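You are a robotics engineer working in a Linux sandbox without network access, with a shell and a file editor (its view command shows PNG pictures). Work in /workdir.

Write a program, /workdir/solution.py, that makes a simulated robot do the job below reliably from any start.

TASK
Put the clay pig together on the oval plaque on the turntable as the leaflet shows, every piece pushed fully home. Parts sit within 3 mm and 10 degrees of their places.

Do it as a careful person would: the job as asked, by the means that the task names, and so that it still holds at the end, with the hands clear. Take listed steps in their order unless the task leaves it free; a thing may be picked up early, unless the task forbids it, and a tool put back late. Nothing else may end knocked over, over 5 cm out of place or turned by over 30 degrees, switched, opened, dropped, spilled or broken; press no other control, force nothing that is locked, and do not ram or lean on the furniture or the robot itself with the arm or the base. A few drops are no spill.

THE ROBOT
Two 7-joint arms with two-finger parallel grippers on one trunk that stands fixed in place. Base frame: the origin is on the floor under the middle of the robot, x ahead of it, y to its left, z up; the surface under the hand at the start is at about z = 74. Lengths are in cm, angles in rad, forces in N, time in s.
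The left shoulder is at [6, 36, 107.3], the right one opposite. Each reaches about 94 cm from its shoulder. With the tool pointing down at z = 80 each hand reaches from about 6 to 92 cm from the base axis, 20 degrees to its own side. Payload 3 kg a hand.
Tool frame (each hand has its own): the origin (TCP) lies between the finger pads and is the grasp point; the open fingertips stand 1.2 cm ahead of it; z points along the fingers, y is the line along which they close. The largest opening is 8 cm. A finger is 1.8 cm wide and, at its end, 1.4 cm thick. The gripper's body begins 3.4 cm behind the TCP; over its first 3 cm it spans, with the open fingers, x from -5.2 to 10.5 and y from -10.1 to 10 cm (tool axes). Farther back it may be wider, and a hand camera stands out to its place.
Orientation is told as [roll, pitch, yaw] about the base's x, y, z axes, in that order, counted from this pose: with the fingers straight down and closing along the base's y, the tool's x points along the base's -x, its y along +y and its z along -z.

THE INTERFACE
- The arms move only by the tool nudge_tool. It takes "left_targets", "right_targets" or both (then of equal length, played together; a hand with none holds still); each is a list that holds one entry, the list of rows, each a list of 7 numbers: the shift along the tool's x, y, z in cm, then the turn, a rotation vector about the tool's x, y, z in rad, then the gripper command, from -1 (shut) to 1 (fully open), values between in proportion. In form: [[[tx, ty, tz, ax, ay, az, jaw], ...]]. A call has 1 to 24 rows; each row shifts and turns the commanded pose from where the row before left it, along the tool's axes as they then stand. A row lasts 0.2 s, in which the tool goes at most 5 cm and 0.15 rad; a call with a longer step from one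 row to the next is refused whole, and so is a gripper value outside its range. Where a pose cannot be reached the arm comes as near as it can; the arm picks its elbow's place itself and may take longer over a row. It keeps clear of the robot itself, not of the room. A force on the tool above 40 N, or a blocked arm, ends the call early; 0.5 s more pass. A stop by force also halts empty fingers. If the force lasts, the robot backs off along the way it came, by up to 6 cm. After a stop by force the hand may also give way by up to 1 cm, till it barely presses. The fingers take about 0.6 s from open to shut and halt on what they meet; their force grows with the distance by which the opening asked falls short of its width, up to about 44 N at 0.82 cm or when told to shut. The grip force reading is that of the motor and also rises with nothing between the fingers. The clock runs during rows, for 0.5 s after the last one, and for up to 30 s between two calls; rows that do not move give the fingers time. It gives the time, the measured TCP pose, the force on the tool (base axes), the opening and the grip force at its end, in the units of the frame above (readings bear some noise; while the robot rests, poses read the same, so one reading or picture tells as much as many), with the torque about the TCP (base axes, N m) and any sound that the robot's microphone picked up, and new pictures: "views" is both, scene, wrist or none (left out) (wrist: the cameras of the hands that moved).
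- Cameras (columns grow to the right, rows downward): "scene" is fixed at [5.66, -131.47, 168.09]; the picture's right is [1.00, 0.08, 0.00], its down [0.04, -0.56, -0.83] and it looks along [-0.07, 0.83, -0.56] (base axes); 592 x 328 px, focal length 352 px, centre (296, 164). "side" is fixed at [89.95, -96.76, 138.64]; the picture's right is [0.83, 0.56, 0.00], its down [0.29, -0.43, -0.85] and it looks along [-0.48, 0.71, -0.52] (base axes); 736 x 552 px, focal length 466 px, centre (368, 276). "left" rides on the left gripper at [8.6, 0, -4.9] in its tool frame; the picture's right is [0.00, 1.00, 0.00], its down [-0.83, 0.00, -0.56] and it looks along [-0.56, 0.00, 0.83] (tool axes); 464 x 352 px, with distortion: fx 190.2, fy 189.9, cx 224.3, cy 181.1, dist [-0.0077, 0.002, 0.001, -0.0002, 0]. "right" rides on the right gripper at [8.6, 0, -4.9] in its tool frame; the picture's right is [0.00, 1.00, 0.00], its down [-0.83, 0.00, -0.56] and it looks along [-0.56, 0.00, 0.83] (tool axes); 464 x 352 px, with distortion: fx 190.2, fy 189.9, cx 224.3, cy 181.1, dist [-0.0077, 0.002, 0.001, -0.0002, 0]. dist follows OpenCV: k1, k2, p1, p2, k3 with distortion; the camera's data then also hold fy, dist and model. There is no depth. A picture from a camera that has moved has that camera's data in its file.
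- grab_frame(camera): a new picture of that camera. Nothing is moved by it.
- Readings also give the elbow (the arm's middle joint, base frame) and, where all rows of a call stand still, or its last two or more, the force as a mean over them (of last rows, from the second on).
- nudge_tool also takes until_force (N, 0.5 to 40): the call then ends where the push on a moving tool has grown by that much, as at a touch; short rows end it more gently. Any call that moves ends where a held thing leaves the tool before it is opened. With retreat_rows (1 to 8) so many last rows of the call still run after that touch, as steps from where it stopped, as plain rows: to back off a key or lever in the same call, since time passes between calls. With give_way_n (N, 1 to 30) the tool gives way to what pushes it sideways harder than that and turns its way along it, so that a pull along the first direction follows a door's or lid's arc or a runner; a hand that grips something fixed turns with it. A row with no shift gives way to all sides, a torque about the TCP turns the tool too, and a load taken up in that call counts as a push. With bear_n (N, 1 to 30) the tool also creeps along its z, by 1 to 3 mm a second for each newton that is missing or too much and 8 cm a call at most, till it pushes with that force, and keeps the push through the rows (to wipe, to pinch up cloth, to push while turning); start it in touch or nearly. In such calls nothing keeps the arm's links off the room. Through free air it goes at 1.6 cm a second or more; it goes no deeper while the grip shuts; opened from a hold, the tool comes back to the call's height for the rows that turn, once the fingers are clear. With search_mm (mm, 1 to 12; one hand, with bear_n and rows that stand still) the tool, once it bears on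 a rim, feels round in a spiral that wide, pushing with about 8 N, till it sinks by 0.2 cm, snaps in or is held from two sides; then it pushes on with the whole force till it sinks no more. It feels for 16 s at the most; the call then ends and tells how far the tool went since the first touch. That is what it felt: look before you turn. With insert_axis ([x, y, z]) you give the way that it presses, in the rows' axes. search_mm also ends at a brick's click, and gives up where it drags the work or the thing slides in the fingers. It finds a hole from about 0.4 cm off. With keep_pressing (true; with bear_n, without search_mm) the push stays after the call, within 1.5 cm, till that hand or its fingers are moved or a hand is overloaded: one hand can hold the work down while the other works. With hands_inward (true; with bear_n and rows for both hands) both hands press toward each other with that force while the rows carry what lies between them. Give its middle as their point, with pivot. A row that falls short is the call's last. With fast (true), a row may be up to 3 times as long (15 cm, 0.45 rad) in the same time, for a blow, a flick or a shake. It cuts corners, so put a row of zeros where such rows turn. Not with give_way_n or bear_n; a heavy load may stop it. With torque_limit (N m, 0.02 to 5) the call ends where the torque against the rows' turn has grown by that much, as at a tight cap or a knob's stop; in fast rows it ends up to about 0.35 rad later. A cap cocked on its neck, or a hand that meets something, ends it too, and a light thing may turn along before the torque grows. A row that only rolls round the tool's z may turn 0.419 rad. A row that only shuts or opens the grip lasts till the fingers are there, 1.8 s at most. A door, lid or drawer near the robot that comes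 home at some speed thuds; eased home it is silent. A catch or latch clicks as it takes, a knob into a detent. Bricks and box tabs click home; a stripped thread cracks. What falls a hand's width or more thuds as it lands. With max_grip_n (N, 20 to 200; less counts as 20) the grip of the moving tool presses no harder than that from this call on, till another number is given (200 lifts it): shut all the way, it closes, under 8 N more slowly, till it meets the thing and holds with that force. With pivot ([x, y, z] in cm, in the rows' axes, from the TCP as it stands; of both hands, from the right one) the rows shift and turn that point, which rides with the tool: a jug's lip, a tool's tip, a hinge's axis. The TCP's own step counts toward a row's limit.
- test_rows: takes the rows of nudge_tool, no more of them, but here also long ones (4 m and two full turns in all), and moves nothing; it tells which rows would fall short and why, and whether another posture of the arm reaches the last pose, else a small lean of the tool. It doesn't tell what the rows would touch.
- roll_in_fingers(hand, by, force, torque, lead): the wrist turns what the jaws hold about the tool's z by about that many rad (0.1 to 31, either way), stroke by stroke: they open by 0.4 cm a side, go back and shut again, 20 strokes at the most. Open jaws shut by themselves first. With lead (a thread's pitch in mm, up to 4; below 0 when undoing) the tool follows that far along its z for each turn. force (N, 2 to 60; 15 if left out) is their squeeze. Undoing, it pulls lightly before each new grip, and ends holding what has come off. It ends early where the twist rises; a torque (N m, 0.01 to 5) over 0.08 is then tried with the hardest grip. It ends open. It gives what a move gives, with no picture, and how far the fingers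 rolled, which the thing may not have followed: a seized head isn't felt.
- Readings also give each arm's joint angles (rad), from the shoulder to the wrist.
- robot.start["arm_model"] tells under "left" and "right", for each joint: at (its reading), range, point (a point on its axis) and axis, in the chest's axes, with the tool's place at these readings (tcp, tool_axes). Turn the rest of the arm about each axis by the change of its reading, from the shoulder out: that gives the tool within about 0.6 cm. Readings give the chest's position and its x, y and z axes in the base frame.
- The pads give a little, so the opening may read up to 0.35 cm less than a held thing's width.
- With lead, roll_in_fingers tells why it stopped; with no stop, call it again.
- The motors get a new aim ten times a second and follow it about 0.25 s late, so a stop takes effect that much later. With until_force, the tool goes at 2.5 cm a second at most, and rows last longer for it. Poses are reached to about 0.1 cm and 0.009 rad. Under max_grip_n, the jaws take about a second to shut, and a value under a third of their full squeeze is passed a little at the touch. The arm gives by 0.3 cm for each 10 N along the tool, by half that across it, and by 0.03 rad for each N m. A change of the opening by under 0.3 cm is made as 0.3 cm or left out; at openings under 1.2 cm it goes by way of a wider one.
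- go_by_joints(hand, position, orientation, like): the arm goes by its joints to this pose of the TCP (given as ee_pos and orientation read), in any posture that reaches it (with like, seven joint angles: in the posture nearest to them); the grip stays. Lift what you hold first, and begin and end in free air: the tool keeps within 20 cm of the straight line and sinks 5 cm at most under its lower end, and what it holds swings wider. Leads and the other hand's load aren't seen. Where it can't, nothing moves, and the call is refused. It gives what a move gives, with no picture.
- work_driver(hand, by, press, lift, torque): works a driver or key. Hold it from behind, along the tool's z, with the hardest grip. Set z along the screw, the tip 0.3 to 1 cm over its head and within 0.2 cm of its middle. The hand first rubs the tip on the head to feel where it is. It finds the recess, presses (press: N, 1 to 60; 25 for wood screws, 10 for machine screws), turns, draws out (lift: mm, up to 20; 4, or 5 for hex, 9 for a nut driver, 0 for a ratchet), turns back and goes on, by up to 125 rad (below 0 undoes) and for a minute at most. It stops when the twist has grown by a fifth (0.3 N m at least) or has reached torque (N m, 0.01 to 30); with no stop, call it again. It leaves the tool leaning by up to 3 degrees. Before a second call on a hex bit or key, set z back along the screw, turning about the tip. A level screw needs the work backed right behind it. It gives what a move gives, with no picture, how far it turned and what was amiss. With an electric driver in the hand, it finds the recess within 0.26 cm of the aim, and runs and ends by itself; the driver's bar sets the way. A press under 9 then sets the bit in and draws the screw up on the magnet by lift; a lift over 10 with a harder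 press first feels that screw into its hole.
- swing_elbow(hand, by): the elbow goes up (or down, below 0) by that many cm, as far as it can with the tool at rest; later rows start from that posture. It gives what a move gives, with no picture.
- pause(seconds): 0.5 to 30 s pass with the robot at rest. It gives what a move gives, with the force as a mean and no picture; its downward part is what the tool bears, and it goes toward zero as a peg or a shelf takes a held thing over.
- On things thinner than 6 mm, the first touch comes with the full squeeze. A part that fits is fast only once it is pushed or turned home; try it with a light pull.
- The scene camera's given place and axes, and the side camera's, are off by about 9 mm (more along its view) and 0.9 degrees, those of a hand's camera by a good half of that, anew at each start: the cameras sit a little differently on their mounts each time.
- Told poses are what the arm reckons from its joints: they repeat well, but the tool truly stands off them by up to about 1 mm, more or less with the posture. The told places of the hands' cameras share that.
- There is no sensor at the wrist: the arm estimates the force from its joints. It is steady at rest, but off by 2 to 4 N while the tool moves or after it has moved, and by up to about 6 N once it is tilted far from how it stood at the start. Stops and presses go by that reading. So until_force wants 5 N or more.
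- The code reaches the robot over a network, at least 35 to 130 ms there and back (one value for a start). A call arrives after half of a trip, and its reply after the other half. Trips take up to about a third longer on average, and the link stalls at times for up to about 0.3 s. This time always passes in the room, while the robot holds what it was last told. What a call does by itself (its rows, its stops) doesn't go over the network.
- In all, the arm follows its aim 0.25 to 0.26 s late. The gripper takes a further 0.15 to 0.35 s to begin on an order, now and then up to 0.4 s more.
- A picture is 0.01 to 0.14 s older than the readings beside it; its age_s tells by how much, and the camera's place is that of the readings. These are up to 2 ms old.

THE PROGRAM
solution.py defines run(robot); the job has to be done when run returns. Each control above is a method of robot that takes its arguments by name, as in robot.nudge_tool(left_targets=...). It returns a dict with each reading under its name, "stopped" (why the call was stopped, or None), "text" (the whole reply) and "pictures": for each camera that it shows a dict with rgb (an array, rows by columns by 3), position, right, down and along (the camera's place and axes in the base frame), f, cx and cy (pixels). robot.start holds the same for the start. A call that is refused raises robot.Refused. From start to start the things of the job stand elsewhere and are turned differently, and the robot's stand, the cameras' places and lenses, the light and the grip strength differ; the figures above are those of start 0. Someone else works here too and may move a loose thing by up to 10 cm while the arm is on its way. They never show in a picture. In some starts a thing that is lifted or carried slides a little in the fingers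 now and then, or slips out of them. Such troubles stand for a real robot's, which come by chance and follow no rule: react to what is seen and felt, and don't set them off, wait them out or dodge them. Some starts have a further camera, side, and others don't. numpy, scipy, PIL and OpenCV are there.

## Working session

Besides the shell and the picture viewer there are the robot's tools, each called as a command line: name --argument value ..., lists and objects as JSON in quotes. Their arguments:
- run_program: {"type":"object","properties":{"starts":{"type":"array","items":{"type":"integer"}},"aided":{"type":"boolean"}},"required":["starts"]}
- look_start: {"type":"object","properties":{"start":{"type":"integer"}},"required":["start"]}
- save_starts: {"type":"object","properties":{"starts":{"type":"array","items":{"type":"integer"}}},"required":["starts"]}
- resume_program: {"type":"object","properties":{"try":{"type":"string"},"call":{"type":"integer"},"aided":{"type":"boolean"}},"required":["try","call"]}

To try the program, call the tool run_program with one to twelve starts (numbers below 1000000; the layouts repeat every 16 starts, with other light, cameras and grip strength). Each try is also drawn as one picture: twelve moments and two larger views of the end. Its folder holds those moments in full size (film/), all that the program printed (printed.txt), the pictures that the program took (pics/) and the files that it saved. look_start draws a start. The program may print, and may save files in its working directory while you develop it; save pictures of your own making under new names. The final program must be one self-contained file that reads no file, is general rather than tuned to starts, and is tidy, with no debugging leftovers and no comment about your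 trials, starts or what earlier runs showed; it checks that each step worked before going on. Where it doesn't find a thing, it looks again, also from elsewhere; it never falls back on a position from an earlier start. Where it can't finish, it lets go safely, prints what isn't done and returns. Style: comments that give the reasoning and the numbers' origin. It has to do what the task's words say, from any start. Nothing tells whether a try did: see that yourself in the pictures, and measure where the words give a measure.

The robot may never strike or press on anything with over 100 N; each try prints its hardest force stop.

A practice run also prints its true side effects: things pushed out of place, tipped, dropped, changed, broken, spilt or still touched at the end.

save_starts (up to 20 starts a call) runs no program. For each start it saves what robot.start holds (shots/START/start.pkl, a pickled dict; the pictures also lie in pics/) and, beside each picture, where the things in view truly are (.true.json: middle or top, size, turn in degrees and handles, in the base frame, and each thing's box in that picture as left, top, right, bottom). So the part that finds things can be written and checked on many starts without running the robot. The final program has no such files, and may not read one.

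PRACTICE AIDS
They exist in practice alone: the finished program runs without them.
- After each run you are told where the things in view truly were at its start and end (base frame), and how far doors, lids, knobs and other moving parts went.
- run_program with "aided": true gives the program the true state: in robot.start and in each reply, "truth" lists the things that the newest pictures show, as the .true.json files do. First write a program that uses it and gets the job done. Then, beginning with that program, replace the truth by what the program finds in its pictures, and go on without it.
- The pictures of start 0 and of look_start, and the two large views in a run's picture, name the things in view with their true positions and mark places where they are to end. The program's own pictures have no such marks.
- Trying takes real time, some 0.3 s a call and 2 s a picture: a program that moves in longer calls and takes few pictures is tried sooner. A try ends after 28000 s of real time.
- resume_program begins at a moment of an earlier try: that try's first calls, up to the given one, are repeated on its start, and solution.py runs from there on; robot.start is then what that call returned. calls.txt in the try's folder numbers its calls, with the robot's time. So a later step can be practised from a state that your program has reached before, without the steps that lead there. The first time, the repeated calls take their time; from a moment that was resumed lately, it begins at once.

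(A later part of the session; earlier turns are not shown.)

```bash
cd /workdir && cat src/g_rig.py
```

```text
# ----------------------------------------------------------------------------------------------
# Moving the arms
# ----------------------------------------------------------------------------------------------
MOST_ROWS, MOST_TURN = 24, 0.12     # of a call and of a row; the interface allows 0.15 rad
WIDEST = 8.0
PARKED = np.array([38.0, 33.0, 108.0])      # the left hand; the right one opposite
TUCKED = np.array([33.0, 56.0, 116.0])      # for when the other hand comes right across


class Setback(Exception):
    """A step did not go as planned; the job takes stock and tries again. Near is the place round
    which a part now has to be looked for."""

    def __init__(self, reason, near=None):
        super().__init__(reason)
        self.near = near


class NoWay(Setback):
    """The arm cannot get there; nothing has been touched."""


def other(hand):
    return HANDS[hand == "left"]


def hops(arm, a, b):
    """The move from posture a to b in pieces for which the robot has no cause to choose a way of its
    own: the tool leaves the straight line by half of what go_by_joints allows at the most."""
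    at = arm.tool(np.linspace(a, b, 9))[:, :3, 3]
    if (np.abs(b - a).max() < 1.8 and np.linalg.norm(at - np.linspace(at[0], at[-1], 9), axis=1).max() < 10
            and at[:, 2].min() > at[[0, -1], 2].min() - 2.5):
        return [b]
    return hops(arm, a, (a + b) / 2) + hops(arm, (a + b) / 2, b)


class Rig:
    """The two arms: their readings, their commanded poses and ways that touch nothing."""

    def __init__(self, robot):
        self.robot, self.read = robot, robot.start
        self.arms = {hand: Arm(hand, robot.start) for hand in HANDS}
        self.aim = {hand: self.tool(hand) for hand in HANDS}        # rows count from here
        self.opening = {hand: WIDEST for hand in HANDS}             # as last asked for
        self.load = {hand: None for hand in HANDS}                  # a thing, posed in the tool's frame
        self.trail = {hand: [] for hand in HANDS}                   # postures that lead back
        self.shunned = {hand: [] for hand in HANDS}                 # and those that could not be got to
        self.dice, self.room = np.random.default_rng(0), None

    def tool(self, hand):
        return pose(Rotation.from_euler("xyz", self.read[hand + "_orientation"]).as_matrix() @ TOOL_DOWN,
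                    self.read[hand + "_ee_pos"])

    def joints(self, hand):
        return np.array(self.read[hand + "_joint angles"])

    def gap(self, hand):
        return self.read[hand + "_finger_gap"]

    def force(self, hand):
        return np.array(self.read.get(hand + "_mean force", self.read[hand + "_force"]))

    def apart(self, hand, q, gap, other_q=None, other_gap=None):
        """For each of the postures q how far the arm stays from the other arm."""
        arm, second = self.arms[hand], self.arms[other(hand)]
        other_q = self.joints(other(hand)) if other_q is None else other_q
        other_gap = self.gap(other(hand)) if other_gap is None else other_gap
        mine, theirs = arm_balls(arm, q), arm_balls(second, other_q)
        to_tool, their_tool = inverse(arm.tool(q)), second.tool(other_q)
        return np.minimum.reduce([
            (np.linalg.norm(mine[:, :, None] - theirs, axis=-1) - BALL_RADII[:, None] - BALL_RADII).min((1, 2)),
            (outside_gripper(place(to_tool, theirs), gap) - BALL_RADII).min(1),
            (outside_gripper(place(inverse(their_tool), mine), other_gap) - BALL_RADII).min(1),
            outside_gripper(place(to_tool @ their_tool, gripper_skin(other_gap)), gap).min(1),
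            outside_gripper(place(inverse(to_tool @ their_tool), gripper_skin(gap)), other_gap).min(1)])

    def arm_clearance(self, hand, q):
        """How far the arm's links stay from the room and the trunk, and its forearm from its own gripper."""
        arm = self.arms[hand]
        balls, tools = arm_balls(arm, q), arm.tool(q)
        own = outside_gripper(place(inverse(tools), balls[:, :8]), WIDEST) - BALL_RADII[:8] + 1
        x, y, z = np.moveaxis(np.concatenate([balls[:, 6:], place(tools, PALM_SKIN[::9])], 1), -1, 0)
        trunk = np.maximum(np.hypot(x - arm.shoulder[0], np.abs(y) - abs(arm.shoulder[1])), z - arm.shoulder[2])
        trunk[:, :len(BALL_RADII) - 6] -= BALL_RADII[6:]
        mast = np.hypot(balls[..., 0] - MAST_X, balls[..., 1]) - BALL_RADII
        return np.minimum.reduce([self.room.ball_clearance(balls, BALL_RADII), own.min(1),
                                  trunk.min(1) - SHOULDER_RADIUS, mast.min(1) - MAST_RADIUS]
                                 + [20 * (np.abs(q - shunned).max(1) - 0.25) for shunned in self.shunned[hand]])

    def clearance(self, hand, q):
        """The same for arm, gripper and load. A load stays over the table, in case that it slips."""
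        tools, load = self.arms[hand].tool(q), self.load[hand]
        out = [self.room.clearance(tools, self.gap(hand)), self.arm_clearance(hand, q) + 1,
               self.apart(hand, q, self.gap(hand))]
        if load is not None:
            out += [self.room.ball_clearance(place(tools @ load.T, skin(load)[::5]), 0),
                    self.room.inside_table(tools[:, :3, 3]) / 3]
        return np.minimum.reduce(out)

    def postures(self, hand, T, near=None):
        """The postures for a tool pose in which the arm is clear of the room, best first."""
        arm = self.arms[hand]
        q = arm.postures(T)
        near = self.joints(hand) if near is None else near
        if not len(q):
            return q
        room = self.arm_clearance(hand, q)
        order = np.argsort(arm.awkwardness(q) + 0.04 * np.sum((q - near) ** 2, 1) + 0.6 * np.exp(-np.abs(room)))
        return q[order[room[order] > 0]]

    def way(self, hand, goal):
        """Postures on a free way to the goal, straight in the joints between them; None without one.
        The ways that are tried lead by poses drawn back from, or lifted over, the two ends, and by
        those that the arm came by."""
        arm, start = self.arms[hand], self.joints(hand)
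        least = np.minimum(1.8, self.clearance(hand, np.array([start, goal])) - 0.25)

        def free(a, b):
            travel = np.linalg.norm(np.diff(arm.tool(np.linspace(a, b, 9))[:, :3, 3], axis=0), axis=1).sum()
            q = np.linspace(a, b, int((travel + 14 * np.abs(b - a).max()) / 2.0) + 3)[1:-1]
            # Next to an end that is itself near to something, the way may be as near.
            need = np.minimum.reduce([low + 0.5 * np.abs(q - end).max(1) / 0.15 for low, end in zip(least, (start, goal))]
                                     + [np.full(len(q), 1.6)])
            return all(np.all(self.clearance(hand, q[i::4]) > need[i::4]) for i in range(min(4, len(q))))

        if free(start, goal):
            return [goal]
        nodes = [start, goal] + self.trail[hand][-4:]
        for end in (start, goal):
            T = arm.tool(end)
            for by in (8 * EZ - 4 * T[:3, 2], (108 - T[2, 3]) * EZ, 14 * EZ + 12 * arm.side * EY - 8 * EX):
                q = arm.postures(shifted(T, by))
                nodes += list(q[np.argsort(np.sum((q - end) ** 2, 1))[:1]])
        for roll in (start[6], goal[6]):
            nodes.append(np.r_[0, -0.35, 0, 2.25, 0, 1.2, roll])
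        verdicts, worst = {(0, 1): False}, arm.awkwardness(np.array([start, goal])).max() + 1.5
        for _ in range(4):
            cost = np.abs(np.array(nodes)[:, None] - nodes).max(-1) + 0.5
            while True:
                for (i, j), verdict in verdicts.items():
                    cost[i, j] = cost[j, i] = cost[i, j] if verdict else np.inf
                length, before = shortest_path(cost, indices=0, return_predecessors=True)
                if np.isinf(length[1]):
                    break
                chain = [1]
                while chain[0]:
                    chain.insert(0, before[chain[0]])
                for link in zip(chain, chain[1:]):
                    if link not in verdicts:
                        verdicts[link] = free(nodes[link[0]], nodes[link[1]])
                    if not verdicts[link]:
                        break
                else:
                    return [nodes[i] for i in chain[1:]]
            # No luck so far: some postures at random near those that are known.
            more = np.array(nodes)[self.dice.integers(len(nodes), size=80)] + self.dice.normal(0, 0.25, (80, 7))
            more = more[np.all((more > arm.low + JOINT_MARGIN) & (more < arm.high - JOINT_MARGIN), 1)
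                        & (arm.awkwardness(more) < worst)]
            nodes += list(more[self.clearance(hand, more) > 1.8][:6]) if len(more) else []
        return None

    def go(self, hand, T, q=None):
        """Takes the tool to the pose T by a free way, in the posture q or else the best one."""
        arm, choice = self.arms[hand], self.postures(hand, T) if q is None else q[None]
        choice = choice[self.apart(hand, choice, self.gap(hand)) > 0.5] if len(choice) else choice
        way = self.way(hand, choice[0]) if len(choice) else None
        if way is None:
            raise NoWay("there is no free way")
        for node in way:
            self.trail[hand].append(self.joints(hand))
            for hop in hops(arm, self.joints(hand), node):
                self.hop(hand, T if np.allclose(hop, way[-1]) else arm.tool(hop), hop)

    def approach(self, hand, reach):
        """Goes to where a planned reach begins. If that fails, the next plan will be another one."""
        second = other(hand)
        self.park(second)
        if self.apart(hand, reach.run, reach.opening).min() < 6:
            aside = min(TUCKED[1], self.room.centre[1] + WALL_Y - 14) if second == "left" else -TUCKED[1]
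            self.go(second, pose(TOOL_DOWN, (TUCKED[0], aside, TUCKED[2])))
        try:
            self.go(hand, reach.entry, reach.q)
        except NoWay:
            self.shunned[hand].append(reach.q)
            raise

    def park(self, hand, other_first=True):
        """Takes the hand up and back to its own side, out of the other one's way."""
        at, (x, y, z) = PARKED * [1, self.arms[hand].side, 1], self.tool(hand)[:3, 3]
        if x < at[0] + 1 and y / at[1] > 0.97 and z > at[2] - 1 and turn_between(self.tool(hand), TOOL_DOWN) < 0.1:
            return
        try:
            self.go(hand, pose(TOOL_DOWN, at))
        except NoWay:
            if not other_first or self.load[other(hand)]:
                raise
            self.park(other(hand), False)
            self.go(hand, pose(TOOL_DOWN, at))

    def hop(self, hand, T, q):
        """One move by the joints; in two halves if the robot refuses it, as it may a wide turn."""
        angles, start = Rotation.from_matrix(T[:3, :3] @ TOOL_DOWN).as_euler("xyz"), self.joints(hand)
        try:
            self.read = self.robot.go_by_joints(hand=hand, position=T[:3, 3].tolist(),
                                                orientation=angles.tolist(), like=q.tolist())
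        except self.robot.Refused as refusal:
            if np.abs(q - start).max() < 0.3:
                self.shunned[hand].append(q)
                raise NoWay(f"the robot refused a move: {refusal}")
            self.hop(hand, self.arms[hand].tool((start + q) / 2), (start + q) / 2)
            return self.hop(hand, T, q)
        self.aim[hand] = self.tool(hand) if self.read["stopped"] else T
        if self.read["stopped"]:
            raise Setback(self.read["stopped"])

    def play(self, hand, rows, end, **options):
        """One call of rows, after which the commanded pose is end unless the call was stopped."""
        rows = np.c_[rows, np.full(len(rows), self.opening[hand] / 4 - 1)]
        try:
            self.read = self.robot.nudge_tool(**{hand + "_targets": [rows.tolist()]}, **options)
        except self.robot.Refused as refusal:
            raise NoWay(f"the robot refused a move: {refusal}")
        self.aim[hand] = self.tool(hand) if self.read["stopped"] or "bear_n" in options else end
        return not self.read["stopped"]

    def glide(self, hand, *poses, pace=2.5, **options):
        """Straight moves through the poses, pace cm to a row. Tells whether they ran to their end."""
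        run = [self.aim[hand]]
        for T in poses:
            count = max(np.linalg.norm(T[:3, 3] - run[-1][:3, 3]) / pace, turn_between(run[-1], T) / MOST_TURN)
            run += list(blend(run[-1], T, np.linspace(0, 1, int(count) + 2)[1:]))
        for i in range(0, len(run) - 1, MOST_ROWS):
            some = np.array(run[i:i + MOST_ROWS + 1])
            steps = inverse(some[:-1]) @ some[1:]
            if not self.play(hand, np.c_[steps[:, :3, 3], turn_vector(steps[:, :3, :3])], some[-1], **options):
                return False
        return True

    def stand(self, hand, rows=1, **options):
        return self.play(hand, np.zeros((rows, 6)), self.aim[hand], **options)

    def jaws(self, hand, opening, **options):
        self.opening[hand] = float(np.clip(opening, 0, WIDEST))
        self.stand(hand, **options)
```

```bash
cd /workdir && cat src/n_work.py src/x_run.py
```

```text
# ----------------------------------------------------------------------------------------------
# Handling the parts
# ----------------------------------------------------------------------------------------------
TOUCH = 8                   # N: twice what the force reading may be off while the tool moves
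STEADY_MOUNTS = belief(0.08, 0.003)     # what is left after calibration: the arms' own 1 mm
SLIDES = [(x, 0, z, 0, a * DEG, 0) for x, z, a in ((0, 0.5, 0), (0.5, 0, 0), (-0.5, 0, 0), (0, -0.5, 0),
                                                   (0, 0, 20), (0, 0, -20))]
HOME = 0.06                 # a part that stands off its seat by less needs no further push
SAG = 7 * DEG               # of a part whose dowel sits sideways in its hole, which is 0.6 mm wider
# Of the 10 degrees that a part may be off, the snout's sag takes 9, which leaves 4 across it.
ROLL_LIMITS = {"snout": 3 * DEG, "trotter": 8 * DEG}
AWKWARD = 12.5              # a plan that costs more hangs on the pads' edges: better to shift the part first
TRIES = 30                  # moves and looks that one step may take


def roll_of(T):
    return np.arctan2(T[1, 0] - T[0, 1], T[0, 0] + T[1, 1])


def turned_like(goal, part):
    """The goal, turned about its axis as near to the part's pose as the part's symmetry allows."""
    roll, turns = roll_of(inverse(goal) @ part.T), KINDS[part.kind].turns
    return goal @ pose(about(2, np.round(roll * turns / (2 * np.pi)) * 2 * np.pi / turns if turns else roll))


def is_upright(goal):
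    return goal[2, 2] > 0.98


class Job(Lookout):
    def __init__(self, rig):
        super().__init__(rig)
        self.seated = {}            # the part on each finished step's seat
        self.inspected = []         # the loose parts that have been looked at closely
        self.lost_near = None       # where a part has to be looked for
        self.hunts = 0              # searches since a part was last found
        self.proofs = []            # the step whose part is still to be looked at closely, once for each try
        self.tries = collections.Counter()
        self.pig_moved = False
        self.regrip = False         # the held part has to be put down and taken anew
        self.slid = False           # the turntable has been slid aside for a part that still lies there

    def host(self, index):
        return next(thing for thing in [self.room.plaque] + self.room.built if thing.kind == STEPS[index][1])

    def goal(self, index):
        return self.host(index).T @ STEPS[index][2]

    def holder(self):
        return next((hand for hand in HANDS if self.rig.load[hand]), None)

    def held(self, hand):
        """The hand's load where it now is."""
        load = self.rig.load[hand]
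        return thing_at(load.kind, self.rig.tool(hand) @ load.T)

    def loads(self):
        return [self.held(hand) for hand in HANDS if self.rig.load[hand]]

    # Picking up and putting down

    def fetch(self, plan):
        """Picks a loose part up, and finds how it lies in the fingers."""
        rig, hand, part, reach = self.rig, plan.hand, plan.part, plan.pick
        rig.park(other(hand))
        rig.jaws(hand, reach.opening)
        rig.approach(hand, reach)
        grip, seen = inverse(part.T) @ reach.T, part.T
        self.confirm(part, [self.eyes.take(hand)])
        if np.linalg.norm(middle(part) - place(seen, part.solids[0].middle)) > 0.3:
            self.inspected = [thing for thing in self.inspected if thing is not part]
            raise Setback(f"the {part.kind} has moved a little")
        part.T = seen
        landed = rig.glide(hand, reach.T, pace=1, until_force=TOUCH)
        if landed:
            rig.jaws(hand, 0)
        self.room.loose.remove(part)
        if not landed or abs(rig.gap(hand) + 0.1 - plan.width) > 0.4:
            rig.jaws(hand, reach.opening)
            rig.glide(hand, reach.entry)
            raise Setback(f"the grip on the {part.kind} failed", middle(part))
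        # The fingers draw it to the middle between them, but leave it where it was along them.
        rig.load[hand] = thing_at(part.kind, inverse(rig.tool(hand)) @ part.T)
        rig.load[hand].T[1, 3] = inverse(grip)[1, 3]
        rig.glide(hand, reach.entry, pace=1.5)
        self.slid = False
        self.gauge_load(hand, [self.eyes.take(hand)], 0.1)

    def still_holds(self, hand):
        if self.rig.gap(hand) < 0.5:
            part, self.rig.load[hand] = self.held(hand), None
            raise Setback(f"the {part.kind} slipped out", middle(part))

    def gauge_load(self, hand, views, doubt):
        """Finds how the part lies in the fingers. Doubt scales how far it may be off from what is known;
        it is free to be far off only where that explains the pictures clearly better: then it has slid."""
        self.still_holds(hand)
        rig, part, slid = self.rig, self.held(hand), self.held(hand)
        axes, others = rig.tool(hand)[:3, :3], self.beside(part)
        share, _ = refit(part, views, others, belief((0.06, 0.03, 0.06), (0.015, 0.02, 0.03), axes) / doubt ** 2)
        if share < 0.65 and refit(slid, views, others, belief((0.15, 0.03, 0.15), (0.03, 0.1, 0.06), axes),
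                                  SLIDES @ np.kron(np.eye(2), axes).T)[0] > max(share + 0.15, 0.55):
            part = slid
        if doubt >= 1 and KINDS[part.kind].turns:
            rolls = np.outer([12 * DEG, -12 * DEG], np.r_[0, 0, 0, part.T[:3, 2]])
            refit(part, views, others, belief(0.03, (0.01, 0.01, 0.05), part.T[:3, :3]), rolls, good=1)
        if part.kind in MARKED and (doubt >= 1 or part.kind == "snout"):
            read_tokens(part, views, others)
        rig.load[hand].T = inverse(rig.tool(hand)) @ part.T

    def release(self, hand, away):
        """Opens the fingers, wider where there is room, and draws the hand back to that pose."""
        rig = self.rig
        room = self.room.clearance(blend(rig.tool(hand), away, np.linspace(0, 1, 5)), rig.gap(hand) + 2 * LET_GO)
        rig.jaws(hand, rig.gap(hand) + LET_GO * (2 if room.min() > 0.3 else 1))
        rig.load[hand], self.regrip = None, False
        rig.glide(hand, away, pace=1.5)

    def lay_down(self, hand, reach=None):
        """Puts the held part down on a free spot."""
        rig, room, load = self.rig, self.room, self.rig.load[hand]
        if not reach:
            rot = tippings(load.kind, pose(TOOL_DOWN)[None], load.T[None], rig.gap(hand) + LET_GO)[0][0]
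            reach = (find_rest(rig, hand, self.held(hand), load.T, rot, rig.gap(hand) + LET_GO)
                     or find_rest(rig, hand, self.held(hand), load.T, TOOL_DOWN, rig.gap(hand) + LET_GO))
        if not reach:
            raise Setback(f"there is no place for the {load.kind}")
        rig.approach(hand, reach)
        self.gauge_load(hand, [self.eyes.take(hand)], 0.1)
        part = self.held(hand)
        lowest = min(place(part.T, skin(part))[:, 2].min(), place(rig.tool(hand), gripper_skin(reach.opening))[:, 2].min())
        rig.glide(hand, shifted(rig.aim[hand], (room.floor(middle(part)) - lowest) * EZ), pace=1, until_force=TOUCH)
        part = self.held(hand)
        self.release(hand, reach.entry)
        if unhandiness(part.kind, part.T[:3, :3]) < TIPS_OVER:
            room.loose.append(settled(room, part.kind, part.T))
        else:
            self.search(middle(part), 4)

    def shift(self, plan):
        self.fetch(plan)
        self.lay_down(plan.hand, plan.seat)

    # Seating

    def gauge_seat(self, views, index):
        """Where the seat is. The plaque lies loose on a plate that spins, so it is fitted anew each time,
        with all that is on it; then body or head by itself, which has 3 degrees of play on the rod."""
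        room, host, others = self.room, self.host(index), self.room.furniture() + self.loads()
        fit([room.plaque], views, others, [ON_THE_PLATE], (8, 4, 2), STEADY_MOUNTS, room.built)
        # Plaque, body and head fit nearly as well when turned; the apple and the rod stand out by colour.
        marks = [Thing("rod", room.plaque.solids[1:2], room.plaque.T)] if not room.built else room.built[1:2]
        for thing in marks:
            yes, no = colour_votes(thing, views, others + [t for t in room.things() if t is not thing], room.meets_table)
            if no > max(1.5 * yes, 40):
                self.pig_moved = True
                raise Setback("the pig is not where it was")
        if host is room.plaque:
            return self.goal(index)
        seen = thing_at(host.kind, host.T)
        fit([seen], views, others + [thing for thing in room.things() if thing is not host],
            [belief(0.05, (0.01, 0.01, 0.03))], (3, 1.5))
        host.T = host.T @ pose(about(2, roll_of(inverse(host.T) @ seen.T)))
        return seen.T @ STEPS[index][2]

    def gauge(self, hand, index, watchers, doubt=0.4):
        """The cameras measure the held part against its seat. Returns the seat, turned as the part is
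        where that makes no difference, and the part's pose in its frame."""
        self.still_holds(hand)
        views = [self.eyes.take(watcher) for watcher in watchers]
        goal = self.gauge_seat(views, index)
        self.gauge_load(hand, views, doubt)
        goal = turned_like(goal, self.held(hand))
        return goal, inverse(goal) @ self.held(hand).T

    def line_up(self, hand, index, watchers, goal, off, target):
        """Brings the held part to the target pose, in its seat's frame. The arm stops up to 1 mm off its
        aim, so the aim moves by what is missing; of the last 2 mm only by most, as the joints stick and slip."""
        rig = self.rig
        for _ in range(4):
            share = 0.7 if np.linalg.norm((off - target)[:3, 3]) < 0.2 else 1
            rig.glide(hand, goal @ blend(off, target, [share])[0] @ inverse(goal @ off) @ rig.aim[hand], pace=0.6,
                      until_force=TOUCH)
            goal, off = self.gauge(hand, index, watchers)
            if np.linalg.norm((off - target)[:2, 3]) < 0.085 and turn_between(off, target) < 3 * DEG:
                break
        return goal, off

    def slide_on(self, hand, index, watchers, goal, off, height):
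        """Moves the held part along its seat's axis to that height, and measures again."""
        rig = self.rig
        rig.glide(hand, shifted(rig.aim[hand], (height - off[2, 3]) * goal[:3, 2]), pace=0.5, until_force=TOUCH)
        return self.gauge(hand, index, watchers)

    def push_home(self, hand, index, watchers, goal, off):
        """Pushes till the part is home or gets no further. From the side, the pig gives way to less force
        than the arm can feel, so there it goes by short steps and only the pictures tell."""
        stride = 10 if is_upright(goal) else 0.45
        height = KINDS[STEPS[index][0]].stroke - min(stride, 0.7)
        for _ in range(6):
            before = off[2, 3]
            goal, off = self.slide_on(hand, index, watchers, goal, off, height)
            if off[2, 3] < HOME or before - off[2, 3] < min(0.35 * (before - height), 0.5):
                break
            height = max(off[2, 3] - stride, -HOME)
        return goal, off

    def seat(self, hand, index, reach):
        """Puts the held part on its seat while the other hand looks on from the side."""
        rig, kind, views = self.rig, STEPS[index][0], []
        stroke = KINDS[kind].stroke
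        rig.approach(hand, reach)
        self.still_holds(hand)
        points = place(self.goal(index), lathe([(0.3, 0.6), (stroke + 0.3, 0.6), (stroke + 1.5, 0.8)], sides=4))
        self.eyes.study(other(hand), points, views, np.array([19, 23, 28]) + stroke / 3, 18, most=1,
                        pitches=LOW_PITCHES, busy=reach.run[:-1])
        watchers = [hand] + [other(hand)] * len(views)
        goal, off = self.gauge(hand, index, watchers, 1)
        if turn_between(off, np.eye(4)) > 12 * DEG or np.linalg.norm(off[:2, 3]) > 0.8:
            raise Setback(f"the {kind} has shifted in the fingers")
        # A miss is most likely along the sight of the hand's own camera, so further tries begin that way.
        # They also lean by 1.5 degrees, which frees a part that binds on the rod.
        sight = unit((place(inverse(goal) @ rig.tool(hand), self.eyes.mounts[hand][:3, 3]) - off[:3, 3]) * (1, 1, 0))
        for aside in (0 * sight, 0 * sight, sight, -sight, np.cross(EZ, sight), np.cross(sight, EZ)):
            target = pose(turn(1.5 * DEG * np.cross(EZ, aside)), 0.17 * aside + (stroke + 0.4) * EZ)
            goal, off = self.push_home(hand, index, watchers, *self.line_up(hand, index, watchers, goal, off, target))
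            if off[2, 3] < 0.25 and np.linalg.norm(off[:2, 3]) < 0.5:
                return self.let_go(hand, index, watchers)
            goal, off = self.slide_on(hand, index, watchers, goal, off, stroke + 0.8)
        self.regrip = True
        raise Setback(f"the {kind} does not go home")

    def let_go(self, hand, index, watchers):
        rig, goal = self.rig, turned_like(self.goal(index), self.held(hand))
        part, pivot = thing_at(STEPS[index][0], goal), place(goal, -DOWEL / 2 * EZ)
        if not is_upright(goal):        # no weight will draw it in, so it gets the 1 mm that the pictures may miss
            rig.glide(hand, shifted(rig.aim[hand], -0.1 * goal[:3, 2]), until_force=TOUCH)
            part.T = pose(turn(SAG * unit(np.cross(EZ, goal[:3, 2]))), pivot) @ shifted(goal, -pivot)
        self.release(hand, shifted(rig.aim[hand], (KINDS[part.kind].stroke + STAND_OFF) * goal[:3, 2]))
        self.seated[index] = part
        self.room.built.append(part)
        views = [self.eyes.take(watcher) for watcher in watchers]
        self.proofs = [index] * 6 * (part.kind in MARKED)
        rig.park(other(hand))
        self.check(index, views)

    def check(self, index, views):
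        """Makes sure that a part has stayed on its seat; if need be by looks at where it hides the hole."""
        room, part, goal = self.room, self.seated[index], self.goal(index)
        for distances in ((), (14, 18), (18, 23)):
            if distances:
                more = self.look(place(goal, [0.3 * EZ]), distances, 14, [part], goal[None, :3, 2], most=1, pitches=LOW_PITCHES)
                fit([room.plaque], more, room.furniture(), [ON_THE_PLATE], (4, 2), riders=room.built)
                views = views + more
            yes, no = colour_votes(part, views, self.beside(part), room.meets_table)
            if yes > max(10, 2.5 * no):
                return
        if no > max(yes, 12):
            room.built.remove(self.seated.pop(index))
            raise Setback(f"the {part.kind} is not on its seat", middle(part))

    def prove(self, index):
        """A part rolls a little as it is let go and sags. So a snout or trotter gets a close look from the
        front, and is turned on its seat if its marks are off."""
        rig, part = self.rig, self.seated[index]
        points, normals = tokens(thing_at(part.kind, self.goal(index)))
        views = self.look(points[:1], (12, 15), 19, [part], normals[:1], most=1 + (part.kind == "snout"), pitches=LOW_PITCHES)
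        goal = self.gauge_seat(views, index)
        (read_nostrils if part.kind == "snout" else read_cleft)(part, views, self.beside(part))
        roll = roll_of(inverse(part.T) @ turned_like(goal, part))
        plans = (plan_twist(rig, part, share * roll) for share in (1, 0.5, 0.25))
        plan = next(filter(None, plans), None) if abs(roll) > ROLL_LIMITS[part.kind] else None
        if not plan:
            return self.proofs.clear()
        hand = plan.hand
        rig.park(other(hand))
        rig.jaws(hand, plan.pick.opening)
        rig.approach(hand, plan.pick)
        if rig.glide(hand, plan.pick.T, pace=1, until_force=TOUCH):
            rig.jaws(hand, 0)
            rig.glide(hand, plan.seat.T, shifted(plan.seat.T, -HOME * part.T[:3, 2]), until_force=TOUCH)
            part.T = plan.seat.T @ inverse(plan.pick.T) @ part.T
        self.release(hand, shifted(rig.aim[hand], (DOWEL + STAND_OFF) * part.T[:3, 2]))
        self.check(index, [self.eyes.take(hand)])

    # The turntable

    def view_pig(self, hand):
        views = []
        self.eyes.study(hand, place(self.room.plaque.T, lathe([(2, 7), (9, 3.5)], sides=6)), views, [24, 30], 14, most=3)
        return views

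    def find_pig(self, hand):
        """Finds the turntable and the pig again after a push, in which the plate may have spun."""
        room, views = self.room, self.view_pig(hand)
        fit([room.turntable], views, [room.leaflet, room.plaque] + room.built, [belief((2, 2, 0.01), 0.001)], (12, 6, 3))
        for moves in ([(0, 0, 0, 0, 0, a * DEG) for a in range(10, 360, 10)],
                      grid([-1.2, 0, 1.2], [-1.2, 0, 1.2], [0], [0], [0], [0])):
            refit(room.plaque, views, room.furniture() + self.loads(), ON_THE_PLATE, moves, 0.6, room.built)
        self.pig_moved = False

    def push_turntable(self, by):
        rig, room = self.rig, self.room
        hand, reach = plan_push(rig, by) or (None, None)
        if not reach:
            raise Setback("the turntable cannot be pushed")
        rig.park(other(hand))
        rig.jaws(hand, PUSH_OPENING)
        rig.approach(hand, reach)
        if rig.glide(hand, reach.T, pace=1, until_force=TOUCH):
            rig.glide(hand, shifted(reach.T, by + PUSH_PLAY * unit(by)), pace=0.4)
            room.slide_turntable(max((rig.tool(hand) - reach.T)[:3, 3] @ unit(by) - PUSH_PLAY, 0) * unit(by))
        back = shifted(rig.aim[hand], -PUSH_PLAY * unit(by))
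        rig.glide(hand, back, shifted(back, 4 * EZ))
        self.pig_moved = True
        self.find_pig(hand)

    def make_room(self, index, parts):
        """None of the parts can go to the goal with one grip: moves one of them, or what is in the way."""
        rig, room = self.rig, self.room
        plan = next(filter(None, (plan_shift(rig, part, self.goal(index)) for part in parts)), None)
        if not plan:
            loose, room.loose = room.loose, parts[:1]
            hemmed_in, room.loose = plan_shift(rig, parts[0]), loose
            if not hemmed_in:
                by = plan_slide(rig, parts[0])
                if by is None:          # most likely it does not lie as it was thought to
                    room.loose.remove(parts[0])
                    raise Setback(f"the {parts[0].kind} cannot be got at", middle(parts[0]))
                self.slid = True
                return self.push_turntable(by)
            near = sorted(loose, key=lambda thing: np.linalg.norm(middle(thing) - middle(parts[0])))[1:4]
            plan = next(filter(None, (plan_shift(rig, thing) for thing in near)), None)
            if not plan:
                raise Setback(f"the {parts[0].kind} is hemmed in")
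        self.shift(plan)

    # The whole job

    def advance(self, index):
        """Does the next thing that the step needs; after the last step, index is None."""
        rig, room, hand = self.rig, self.room, self.holder()
        if not self.surveyed:
            return self.take_stock()
        if self.pig_moved:
            return self.find_pig(other(hand) if hand else HANDS[0])
        if self.lost_near is not None:
            near, self.lost_near = self.lost_near, None
            return self.search(near, 11)
        if self.proofs and self.proofs[0] in self.seated:
            return self.prove(self.proofs.pop())
        if hand:
            wanted = index is not None and rig.load[hand].kind == STEPS[index][0] and not self.regrip
            reach = wanted and plan_seat(rig, hand, self.goal(index))
            return self.seat(hand, index, reach) if reach else self.lay_down(hand)
        if not self.slid and np.linalg.norm(room.way_back()) > 2 and plan_push(rig, room.way_back()):
            return self.push_turntable(room.way_back())
        if index is None:
            return self.look_over()
        parts = [part for part in room.loose if part.kind == STEPS[index][0]]
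        if not parts:
            return self.hunt()
        for part in parts:
            if part not in self.inspected:
                self.inspect(part)
                self.inspected.append(part)
        self.hunts = 0
        plans = filter(None, (plan_move(rig, part, self.goal(index)) for part in parts))
        plan = min(plans, key=lambda plan: plan.cost, default=None)
        if not plan:
            return self.make_room(index, parts)
        better = plan.cost > AWKWARD and self.tries[index] < 4 and plan_shift(rig, plan.part, self.goal(index))
        return self.shift(better) if better and better.cost < plan.cost else self.fetch(plan)

    def hunt(self):
        """Looks for a part that has got lost, on the plate and on the table by turns. True once that is hopeless."""
        self.hunts += 1
        if self.hunts > 6:
            return True
        return self.search_plate() if self.hunts % 2 else self.find_parts(self.survey(again=True))

    def look_over(self):
        """A last look at the whole pig from both sides. True if all is in its place."""
        views = []
        for hand in HANDS:
            self.rig.park(other(hand))
            views += self.view_pig(hand)
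        fit([self.room.plaque], views, self.room.furniture(), [ON_THE_PLATE], (8, 4, 2), riders=self.room.built)
        for index, part in list(self.seated.items()):
            yes, no = colour_votes(part, views, self.beside(part), self.room.meets_table)
            if no > max(yes, 12):
                self.check(index, views)
        return True

    def undone(self):
        return [index for index in range(len(STEPS)) if index not in self.seated]

    def work(self):
        self.find_furniture()
        tries = self.tries
        while True:
            index = min(self.undone(), default=None)
            tries[index] += 1
            if tries[index] > TRIES:
                return
            if tries[index] % 12 == 0:      # something has been taken for what it is not: begin afresh
                self.room.loose.clear()
            try:
                if self.advance(index) is True:
                    return
            except Setback as setback:
                print(f"Step {len(self.seated) + 1}: {setback}.")
                self.lost_near = setback.near if setback.near is not None else self.lost_near

    def finish(self):
        """Puts down what is still held and takes the hands clear."""
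        for _ in range(3 if self.room else 0):
            with contextlib.suppress(Setback):
                if self.holder():
                    self.lay_down(self.holder())
                for hand in HANDS:
                    self.rig.park(hand)
                return



def run(robot):
    job = Job(Rig(robot))
    try:
        job.work()
    except Setback as setback:
        print(f"Cannot begin: {setback}.")
    finally:
        job.finish()
        undone = [STEPS[index][0] for index in job.undone()]
        print("Not on the pig: " + ", ".join(undone) + "." if undone else "The pig is together.")
```

```bash
cd /workdir && cat src/h_plan.py
```

```text
# ----------------------------------------------------------------------------------------------
# Choosing grips
# ----------------------------------------------------------------------------------------------
PAD_MIDDLE = 0.35           # along the tool's z: a pad runs from 0.5 cm behind the TCP to the tip
SLACKS = (1.6, 0.7)         # how much wider than a part the fingers open: with room, and without
PUSH_OPENING = 5.0          # two fingers that far apart push the plate without spinning it
PUSH_PLAY = 0.6             # between them and its rim as they come down
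STAND_OFF = 2.0             # from a seat's entry to the first touch
LET_GO = 0.8                # how much wider than a part the fingers open to let go of it
TIPS_OVER = 35 * DEG        # a part that is let go no further than this off a way of lying falls into it


@dataclass
class Reach:
    """A tool pose, the pose from which a straight move leads there, and the posture at that one."""
    T: np.ndarray
    entry: np.ndarray
    q: np.ndarray
    opening: float
    run: np.ndarray         # the postures on the way in
    cost: float


def grip_styles(upright, contacts, leans):
    """Grips from tool axes [azimuth] and the points midway between the two contacts. A style is a
    lean about the closing line and the spot on the pads that meets the contacts. Returns the tool's
    poses [style, azimuth] and a cost to each style that grows as the spot nears the pad's edge."""
    spots = [(0, PAD_MIDDLE), (0, 0.62), (0, 0.8), (0.3, 0.62), (-0.3, 0.62), (0.52, 0.82), (-0.52, 0.82)]
    lean, u, w = np.array([(a * DEG, *spot) for a in leans for spot in spots]).T
    rot = upright @ about(1, lean)[:, None]
    tools = pose(rot, contacts - (rot @ np.c_[u, 0 * u, w][:, None, :, None])[..., 0])
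    edge = np.minimum(0.9 - np.abs(u), 1.2 - w)
    return tools, (4 * (0.85 - edge) + 0.5 * np.abs(lean) + np.abs(u))[:, None]


def square_grips(kind):
    """Grips for fitting a part, in its own frame: the fingers close across its axis, at its waist.
    Returns the tool's poses [style, azimuth], the width at each azimuth and the costs."""
    size = KINDS[kind]
    azimuths = np.arange(0, 360, 10 if size.width == size.depth else 90) * DEG      # an oval only square
    leans = np.arange(-60, 61, 7.5) if size.width > 5 else np.arange(-172.5, 181, 7.5)
    tools, cost = grip_styles(about(2, azimuths + np.pi / 2) @ TOOL_DOWN, size.waist * EZ, leans)
    if size.stroke == DOWEL:        # 4.5 mm farther out it holds less well, but the fingers clear the pig better
        tools, cost = np.r_[tools, shifted(tools, 0.45 * EZ)], np.r_[cost, cost + 2]
    widths = np.hypot(size.width * np.cos(azimuths), size.depth * np.sin(azimuths))
    return tools, widths, cost + (widths > size.width + 0.1) * 2.0


def carrying_grips(part):
    """Grips that only have to carry a part, in the base frame: any two opposite spots of its clay, or
    of the whole of it, will do if the line between them is within the pads' friction (25 degrees)."""
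    azimuth, slope = grid(np.arange(0, 360, 10), [0, -20, 20]).T * DEG
    upright = np.tile(about(2, azimuth + np.arctan2(part.T[1, 2], part.T[0, 2])) @ about(0, slope) @ TOOL_DOWN, (2, 1, 1))
    closing, ends = upright[:, :, 1], []
    whole = place(part.T, np.concatenate([solid.points for solid in part.solids]))
    for sign in (1, -1):
        along = sign * closing @ whole.T
        along[:len(slope), len(part.solids[0].points):] = -np.inf
        weights = np.exp((along - along.max(1, keepdims=True)) / 0.02)
        ends.append(weights @ whole / weights.sum(1, keepdims=True))
    skew = angle_between(ends[0] - ends[1], closing)
    keep = skew < 25 * DEG
    keep[len(slope):] &= np.linalg.norm(np.subtract(*np.split(ends[0] - ends[1], 2)), axis=1) > 0.1
    first, second = ends[0][keep], ends[1][keep]
    tools, cost = grip_styles(upright[keep], (first + second) / 2, np.arange(-45, 46, 9))
    widths = np.ceil(np.sum((first - second) * closing[keep], 1) * 10) / 10
    # Taken end to end, a part tends to swing round till it lies across the fingers.
    cost = cost + 12 * skew[keep] + 3 * np.abs(np.tile(slope, 2)[keep]) + 2.5 * (widths - widths.min())
    for end in (first, second):
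        x, _, z = np.moveaxis((inverse(tools) @ np.c_[end, np.ones(len(end))][..., None])[..., :3, 0], -1, 0)
        cost[(np.abs(x) > 0.8) | (z > 1.05) | (z < -0.4)] = np.inf
    for column, width in enumerate(widths):         # nor may the dowel be in the fingers' way
        cost[clearance_to(part, tools[:, column], width + 0.3) < 0, column] = np.inf
    return tools, widths, cost


def tightness(clearance):
    """The cost of passing that near to something."""
    return np.where(clearance > 0.05, 4 * np.exp(-np.maximum(clearance, 0) / 0.35), np.inf)


def clearances(room, tools, gaps, but=()):
    """Room.clearance for a table of poses with an opening to each column."""
    out = np.zeros(tools.shape[:2])
    for gap in np.unique(gaps.round(2)):
        columns = gaps.round(2) == gap
        some = tools[:, columns].reshape(-1, 4, 4)
        rough = room.distance(place(some, gripper_skin(gap)[::23])).min(1)
        rough[rough > 0] = room.clearance(some[rough > 0], gap, but, floor=0)
        out[:, columns] = rough.reshape(len(tools), -1)
    return out


def posture_costs(arm, tools, wanted):
    """How awkward the best posture is for each of the wanted poses; infinite for the rest."""
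    out = np.full(wanted.shape, np.inf)
    for index in zip(*np.nonzero(wanted)):
        q = arm.postures(tools[index], 40)
        if len(q):
            out[index] = arm.awkwardness(q).min()
    return out


def find_reach(rig, hand, T, ways, opening, but=()):
    """The best way in to the pose T, of the given shifts from it; None if none is free."""
    arm, shares = rig.arms[hand], np.array([1, 0.7, 0.4, 0.2, 0])[:, None]
    lines = [pose(T[:3, :3], T[:3, 3] + shares * by) for by in ways]
    room = np.array([rig.room.clearance(line, opening, but) for line in lines])
    costs = tightness(room).mean(1) + tightness(room[:, 0] - 0.6)
    for i in np.argsort(costs)[:np.isfinite(costs).sum()]:
        choice = rig.postures(hand, lines[i][0])
        for q in choice[::max(1, len(choice) // 8)][:5]:
            run = arm.follow(q, lines[i])
            if run is not None and rig.arm_clearance(hand, run).min() > 0:
                return Reach(T, lines[i][0], q, opening, run, costs[i] + arm.awkwardness(run).max())
    return None


def ways_from_table(T):
    """Up, back along the fingers, between these two, or along the pads."""
    back, along = -T[:3, 2], T[:3, 0]
    return [5.5 * unit(by) for by in (EZ, back, EZ + back, back + 0.5 * along, back - 0.5 * along) if unit(by)[2] > 0.4]


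def pick_costs(room, part, tools, widths):
    """For a table of grips on a part that lies in the room: their costs, and how wide to open."""
    by_slack = np.array([tightness(clearances(room, tools, widths + slack, [part])) + 0.8 * i
                         for i, slack in enumerate(SLACKS)])
    # As they close, the fingers must not catch on the edge of the board or the block, which are loose.
    for column, width in enumerate(widths):
        tips = gripper_skin(width)[:2 * len(FINGER_SKIN)]
        by_slack[:, room.distance(place(tools[:, column], tips[tips[:, 2] > 0])).min(1) < 0.05, column] = np.inf
    return by_slack.min(0), np.minimum(widths + np.take(SLACKS, by_slack.argmin(0)), WIDEST)


@dataclass
class Plan:
    hand: str
    part: Thing
    pick: Reach
    seat: Reach
    width: float
    cost: float


def plan_move(rig, part, goal, hands=HANDS):
    """The cheapest way to pick the part up and set it down at the goal with one grip, or None."""
    size, room = KINDS[part.kind], rig.room
    grips, widths, grip_cost = square_grips(part.kind)
    picks, seats = part.T @ grips, goal @ grips
    seat_cost = tightness(clearances(room, seats, widths + LET_GO, [part]))
    pick_cost, openings = pick_costs(room, part, picks, widths)
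    pick_cost += grip_cost
    # From one azimuth at the pick, the part's symmetry leads to these at the seat.
    count = len(widths)
    offsets = np.arange(0, count, count // (size.turns or count))
    partners = (np.arange(count)[:, None] + offsets) % count
    seat_wanted = np.isfinite(seat_cost) & np.isfinite(pick_cost)[:, partners].any(2)
    pick_wanted = np.isfinite(pick_cost) & np.isfinite(seat_cost)[:, partners].any(2)
    options = []
    for hand in hands:
        first = pick_cost + posture_costs(rig.arms[hand], picks, pick_wanted)
        second = seat_cost + posture_costs(rig.arms[hand], seats, seat_wanted)
        total = first[:, :, None] + second[:, partners]
        options += [(total[s, a, k], hand, s, a, partners[a, k]) for s, a, k in np.argwhere(np.isfinite(total))]
    best, picked, seated = None, {}, {}
    for rough, hand, s, a, b in sorted(options):
        if best is not None and (rough > best.cost or len(picked) + len(seated) > 40):
            break
        if (hand, s, a) not in picked:
            picked[hand, s, a] = find_reach(rig, hand, picks[s, a], ways_from_table(picks[s, a]), openings[s, a], [part])
        if picked[hand, s, a] and (hand, s, b) not in seated:
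            seated[hand, s, b] = find_reach(rig, hand, seats[s, b], [(size.stroke + STAND_OFF) * goal[:3, 2]],
                                            widths[b] + LET_GO, [part])
        pick, seat = picked[hand, s, a], seated.get((hand, s, b))
        if pick and seat:
            cost = max(rough, pick.cost + seat.cost + pick_cost[s, a] + seat_cost[s, b])
            if best is None or cost < best.cost:
                best = Plan(hand, part, pick, seat, widths[a], cost)
    return best


def plan_seat(rig, hand, goal):
    """The best way to the goal for the part that the hand holds, as it now lies in the fingers."""
    load, opening = rig.load[hand], rig.gap(hand) + LET_GO
    size, ways = KINDS[load.kind], []
    tools = (goal @ pose(about(2, np.linspace(0, 2 * np.pi, size.turns or 36, endpoint=False))) @ inverse(load.T))[None]
    costs = tightness(clearances(rig.room, tools, np.full(tools.shape[1], opening)))
    costs = (costs + posture_costs(rig.arms[hand], tools, np.isfinite(costs)) + 0.3 * turn_between(tools, rig.tool(hand)))[0]
    for i in np.argsort(costs)[:np.isfinite(costs).sum()]:
        reach = find_reach(rig, hand, tools[0, i], [(size.stroke + STAND_OFF) * goal[:3, 2]], opening)
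        ways += [(reach.cost + costs[i], reach)] if reach else []
        if len(ways) > 3:
            break
    return min(ways, key=lambda way: way[0])[1] if ways else None


def plan_twist(rig, part, angle):
    """A grip on a seated part from which the hand can turn it by that angle about its axis, or None.
    The plan's second reach is where the turn ends."""
    grips, widths, costs = square_grips(part.kind)
    tools = part.T @ pose(about(2, np.linspace(0, angle, 4)))[:, None, None] @ grips
    for stage in tools:
        costs = costs + tightness(clearances(rig.room, stage, widths + LET_GO, [part])) / 2
    options = []
    for hand in HANDS:
        total = costs + posture_costs(rig.arms[hand], tools[0], np.isfinite(costs))
        options += [(total[s, a], hand, s, a) for s, a in np.argwhere(np.isfinite(total))]
    for cost, hand, s, a in sorted(options)[:30]:
        reaches = [find_reach(rig, hand, T, [(DOWEL + STAND_OFF) * part.T[:3, 2]], widths[a] + LET_GO, [part])
                   for T in tools[[0, -1], s, a]]
        run = rig.arms[hand].follow(reaches[0].run[-1], tools[:, s, a]) if all(reaches) else None
        if run is not None and rig.arm_clearance(hand, run).min() > 0:
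            return Plan(hand, part, *reaches, widths[a], cost)
    return None


def unhandiness(kind, rot):
    """How far parts with these axes are from lying in the handiest way; an oval's long axis also has to be level."""
    size = KINDS[kind]
    off = np.abs(np.arccos(np.clip(rot[..., 2, 2], -1, 1)) - size.tilts[0] * DEG)
    return off + (size.width != size.depth) * np.abs(np.arcsin(np.clip(rot[..., 2, size.long_axis], -1, 1)))


def free_spots(room, part):
    """Level places on the table, the board or the block with room all round, and their costs."""
    spots = grid(np.arange(TABLE_FRONT + 9, TABLE_BACK - 9, 2.0), np.arange(TABLE_END + 9, 44, 2.0), [0])
    spots[:, :2] += room.centre
    spots[:, 2] = room.floor(spots)
    spots = spots[(room.floor(spots, 4) == room.floor(spots, -4)) & (room.distance(spots + 6 * EZ) > 4.5)]
    gaps = [room.beyond_plate(spots - share * room.way_back()) - 2 for share in (0, 0.5, 1)]
    gaps += [np.linalg.norm(spots - middle(thing), axis=1) - thing.solids[0].radius
             for thing in room.loose if thing is not part]
    gap = np.min(gaps, 0) - part.solids[0].radius
    costs = 6 * np.exp(-gap / 3) + np.linalg.norm(spots - middle(part), axis=1) / 15
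    costs += 1.5 * (spots[:, 2] == BLOCK_Z) * (KINDS[part.kind].stroke == DOWEL)    # a dowel does not show on the block
    return spots[gap > 2], costs[gap > 2]


def settled(room, kind, T):
    """A part that is let go in the pose T, once it has tipped into the nearest way of lying. In doubt, by up
    to 10 degrees, that is not the handiest one."""
    size, centre, tilt = KINDS[kind], SHAPES[kind][0].middle, angle_between(T[:3, 2], EZ) / DEG
    rest = min(size.tilts, key=lambda way: abs(way - tilt) + 20 * (way == size.tilts[0]))
    rot = turn(unit(np.cross(EZ, T[:3, 2]) + 1e-6 * EX) * (rest - tilt) * DEG) @ T[:3, :3]
    if size.width != size.depth and 0 < rest < 180:     # an oval rolls onto its flatter side
        rot = rot @ about(2, wrap(2 * np.arctan2(rot[2, 1], rot[2, 0]) + np.pi * (1 - size.long_axis)) / 2)
    part = thing_at(kind, pose(rot, place(T, centre) - rot @ centre))
    part.T[2, 3] += room.floor(middle(part)) - place(part.T, skin(part))[:, 2].min()
    return part


def leads_on(rig, part, goal):
    """Whether the part can go to the goal as it lies or, if it lies badly, can be tipped a good way back."""
    off = unhandiness(part.kind, part.T[:3, :3])
    if off < TIPS_OVER:
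        return plan_move(rig, part, goal)
    plan = plan_shift(rig, part)
    return plan and unhandiness(part.kind, (plan.seat.T @ inverse(plan.pick.T) @ part.T)[:3, :3]) < off - 60 * DEG


def find_rest(rig, hand, part, held, rot, opening, goal=None):
    """A way to put down the part, which has the pose held in the tool's frame, on a free spot, with
    the tool's axes rot but turned about the vertical; if it can be, so that it can go on to the goal."""
    room = rig.room
    spots, costs = free_spots(room, part)
    spots, costs = spots[np.argsort(costs)[:60:3]], np.sort(costs)[:60:3]
    rots = about(2, np.arange(0, 360, 30) * DEG) @ rot
    points = place(pose(rots) @ held, skin(part))
    lowest = np.minimum(points[..., 2].min(1), (gripper_skin(opening) @ rot[2]).min() - 0.12)
    tools = pose(rots, spots[:, None] - np.c_[points.mean(1)[:, :2], lowest])
    costs = costs[:, None] + tightness(clearances(room, tools, np.full(len(rots), opening), [part]))
    costs += posture_costs(rig.arms[hand], tools, np.isfinite(costs))
    first, lies = None, part.T
    for i in np.argsort(costs.min(0))[:np.isfinite(costs).any(0).sum()] if len(spots) else ():
        reach = find_reach(rig, hand, tools[costs[:, i].argmin(), i], [5 * EZ], opening, [part])
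        if reach and goal is not None:
            part.T = settled(room, part.kind, reach.T @ held).T
            first, reach, part.T = first or reach, leads_on(rig, part, goal) and reach, lies
        if reach:
            return reach
    return first


def tippings(kind, tools, held, opening):
    """For grips on a part, which has the poses held in the tools' frames: the tools' axes after the
    turn about the closing line that best lays it on a top, and how unhandy it then is."""
    leans = np.arange(-99, 100, 4.5) * DEG
    rot = tools[:, None, :3, :3] @ about(1, leans)
    points = np.concatenate([solid.points for solid in SHAPES[kind]])[::3]
    lowest = (rot[..., 2, :] @ np.swapaxes(place(held, points), 1, 2)).min(-1)
    drop = lowest - (rot[..., 2, :] @ gripper_skin(opening).T).min(-1) + 0.12      # where the hand lands first
    cost = unhandiness(kind, rot @ held[:, None, :3, :3]) + 0.05 * np.abs(leans) + (drop > 0) * (1.5 + 5 * drop)
    return rot[np.arange(len(rot)), cost.argmin(1)], cost.min(1)


def plan_shift(rig, part, goal=None):
    """A way to move the part to a free spot, turned as far toward its handiest way of lying as the
    hand can turn without touching the top; None if there is none."""
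    tools, widths, grip_cost = carrying_grips(part)
    costs, openings = pick_costs(rig.room, part, tools, widths)
    options = np.argwhere(np.isfinite(costs + grip_cost))
    costs, helds = (costs + grip_cost)[tuple(options.T)], inverse(tools[tuple(options.T)]) @ part.T
    rots = np.zeros((len(options), 3, 3))
    for some in np.array_split(np.arange(len(options)), len(options) // 100 + 1) if len(options) else ():
        rots[some], unhandy = tippings(part.kind, tools[tuple(options[some].T)], helds[some], widths.max() + LET_GO)
        costs[some] += 12 * unhandy
    hands = sorted(HANDS, key=lambda hand: np.linalg.norm(rig.arms[hand].shoulder - middle(part)))
    tries = 0
    for i in np.argsort(costs)[:min(600, np.isfinite(costs).sum())]:
        s, a = options[i]
        for hand in hands:
            if tries < 6 and len(rig.postures(hand, tools[s, a])):
                pick = find_reach(rig, hand, tools[s, a], ways_from_table(tools[s, a]), openings[s, a], [part])
                rest = pick and find_rest(rig, hand, part, helds[i], rots[i], widths[a] + LET_GO, goal)
                tries += bool(pick)
                if rest:
                    return Plan(hand, part, pick, rest, widths[a], costs[i])
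    return None


def plan_push(rig, by):
    """A push on the plate's rim that slides the turntable by that much: the hand and its reach.
    None if there is none, or if something stands in the turntable's way."""
    room, pushes, steps = rig.room, [], np.linspace(0.25, 1, 4)[:, None] * by
    points = np.concatenate([place(thing.T, skin(thing)) for thing in room.loose + [room.block]])
    under = (PLATE_RADIUS - FOOT_RADIUS) * (points[:, 2] < PLATE_Z - PLATE_THICKNESS - 0.3)
    if (room.beyond_plate(points - steps[:, None]) + under).min() < 1:
        return None
    for hand, half_turn, lean in itertools.product(HANDS, (0, np.pi), (0, -13, 13, -26, 26)):
        rot = about(2, np.arctan2(by[1], by[0])) @ about(1, lean * DEG) @ about(2, half_turn) @ TOOL_DOWN
        line = pose(rot, room.turntable.T[:3, 3] - 0.4 * EZ - np.arange(14, 19, 0.1)[:, None] * unit(by))
        T = line[np.argmax(room.clearance(line, PUSH_OPENING) > PUSH_PLAY - 0.2)]
        reach, tools = find_reach(rig, hand, T, [4 * EZ], PUSH_OPENING), pose(rot, T[:3, 3] + steps)
        run = reach and rig.arms[hand].follow(reach.run[-1], tools)
        gaps = []
        for tool, q, part_way in zip(tools, run, steps) if run is not None else ():
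            room.slide_turntable(part_way)
            gaps += [room.clearance(tool[None], PUSH_OPENING)[0], rig.arm_clearance(hand, q[None])[0]]
            room.slide_turntable(-part_way)
        if gaps and min(gaps) > 0.2:
            pushes.append((reach.cost + abs(lean) / 15, hand, reach))
    return min(pushes, key=lambda push: push[0])[1:] if pushes else None


def plan_slide(rig, part):
    """The plate overhangs the board, and the palm cannot get down beside it. This finds a short slide of
    the turntable that frees the part, leaves its foot on the board and can be undone."""
    room, options = rig.room, []
    slides = grid([-7.5, -4, 0, 4, 7.5], [-14, -10, -7, -4, 0, 4, 7, 10, 14], [0]) + room.way_back()
    for by in sorted(slides, key=np.linalg.norm):
        length = np.linalg.norm(by)
        if options and length > options[0][2] + 3:
            break
        if length < 2 or by @ (middle(part) - room.turntable.T[:3, 3]) > 0 or not plan_push(rig, by):
            continue
        room.slide_turntable(by)
        loose, room.loose = room.loose, [part]
        plan = plan_shift(rig, part)
        room.loose = [thing for thing in loose if thing is not part]
        if plan and (np.linalg.norm(room.way_back()) < 2 or plan_push(rig, room.way_back())):
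            options.append((plan.cost + 2 * plan.pick.cost + length / 2, by, length))
        room.loose = loose
        room.slide_turntable(-by)
    return min(options, key=lambda option: option[0])[1] if options else None
```

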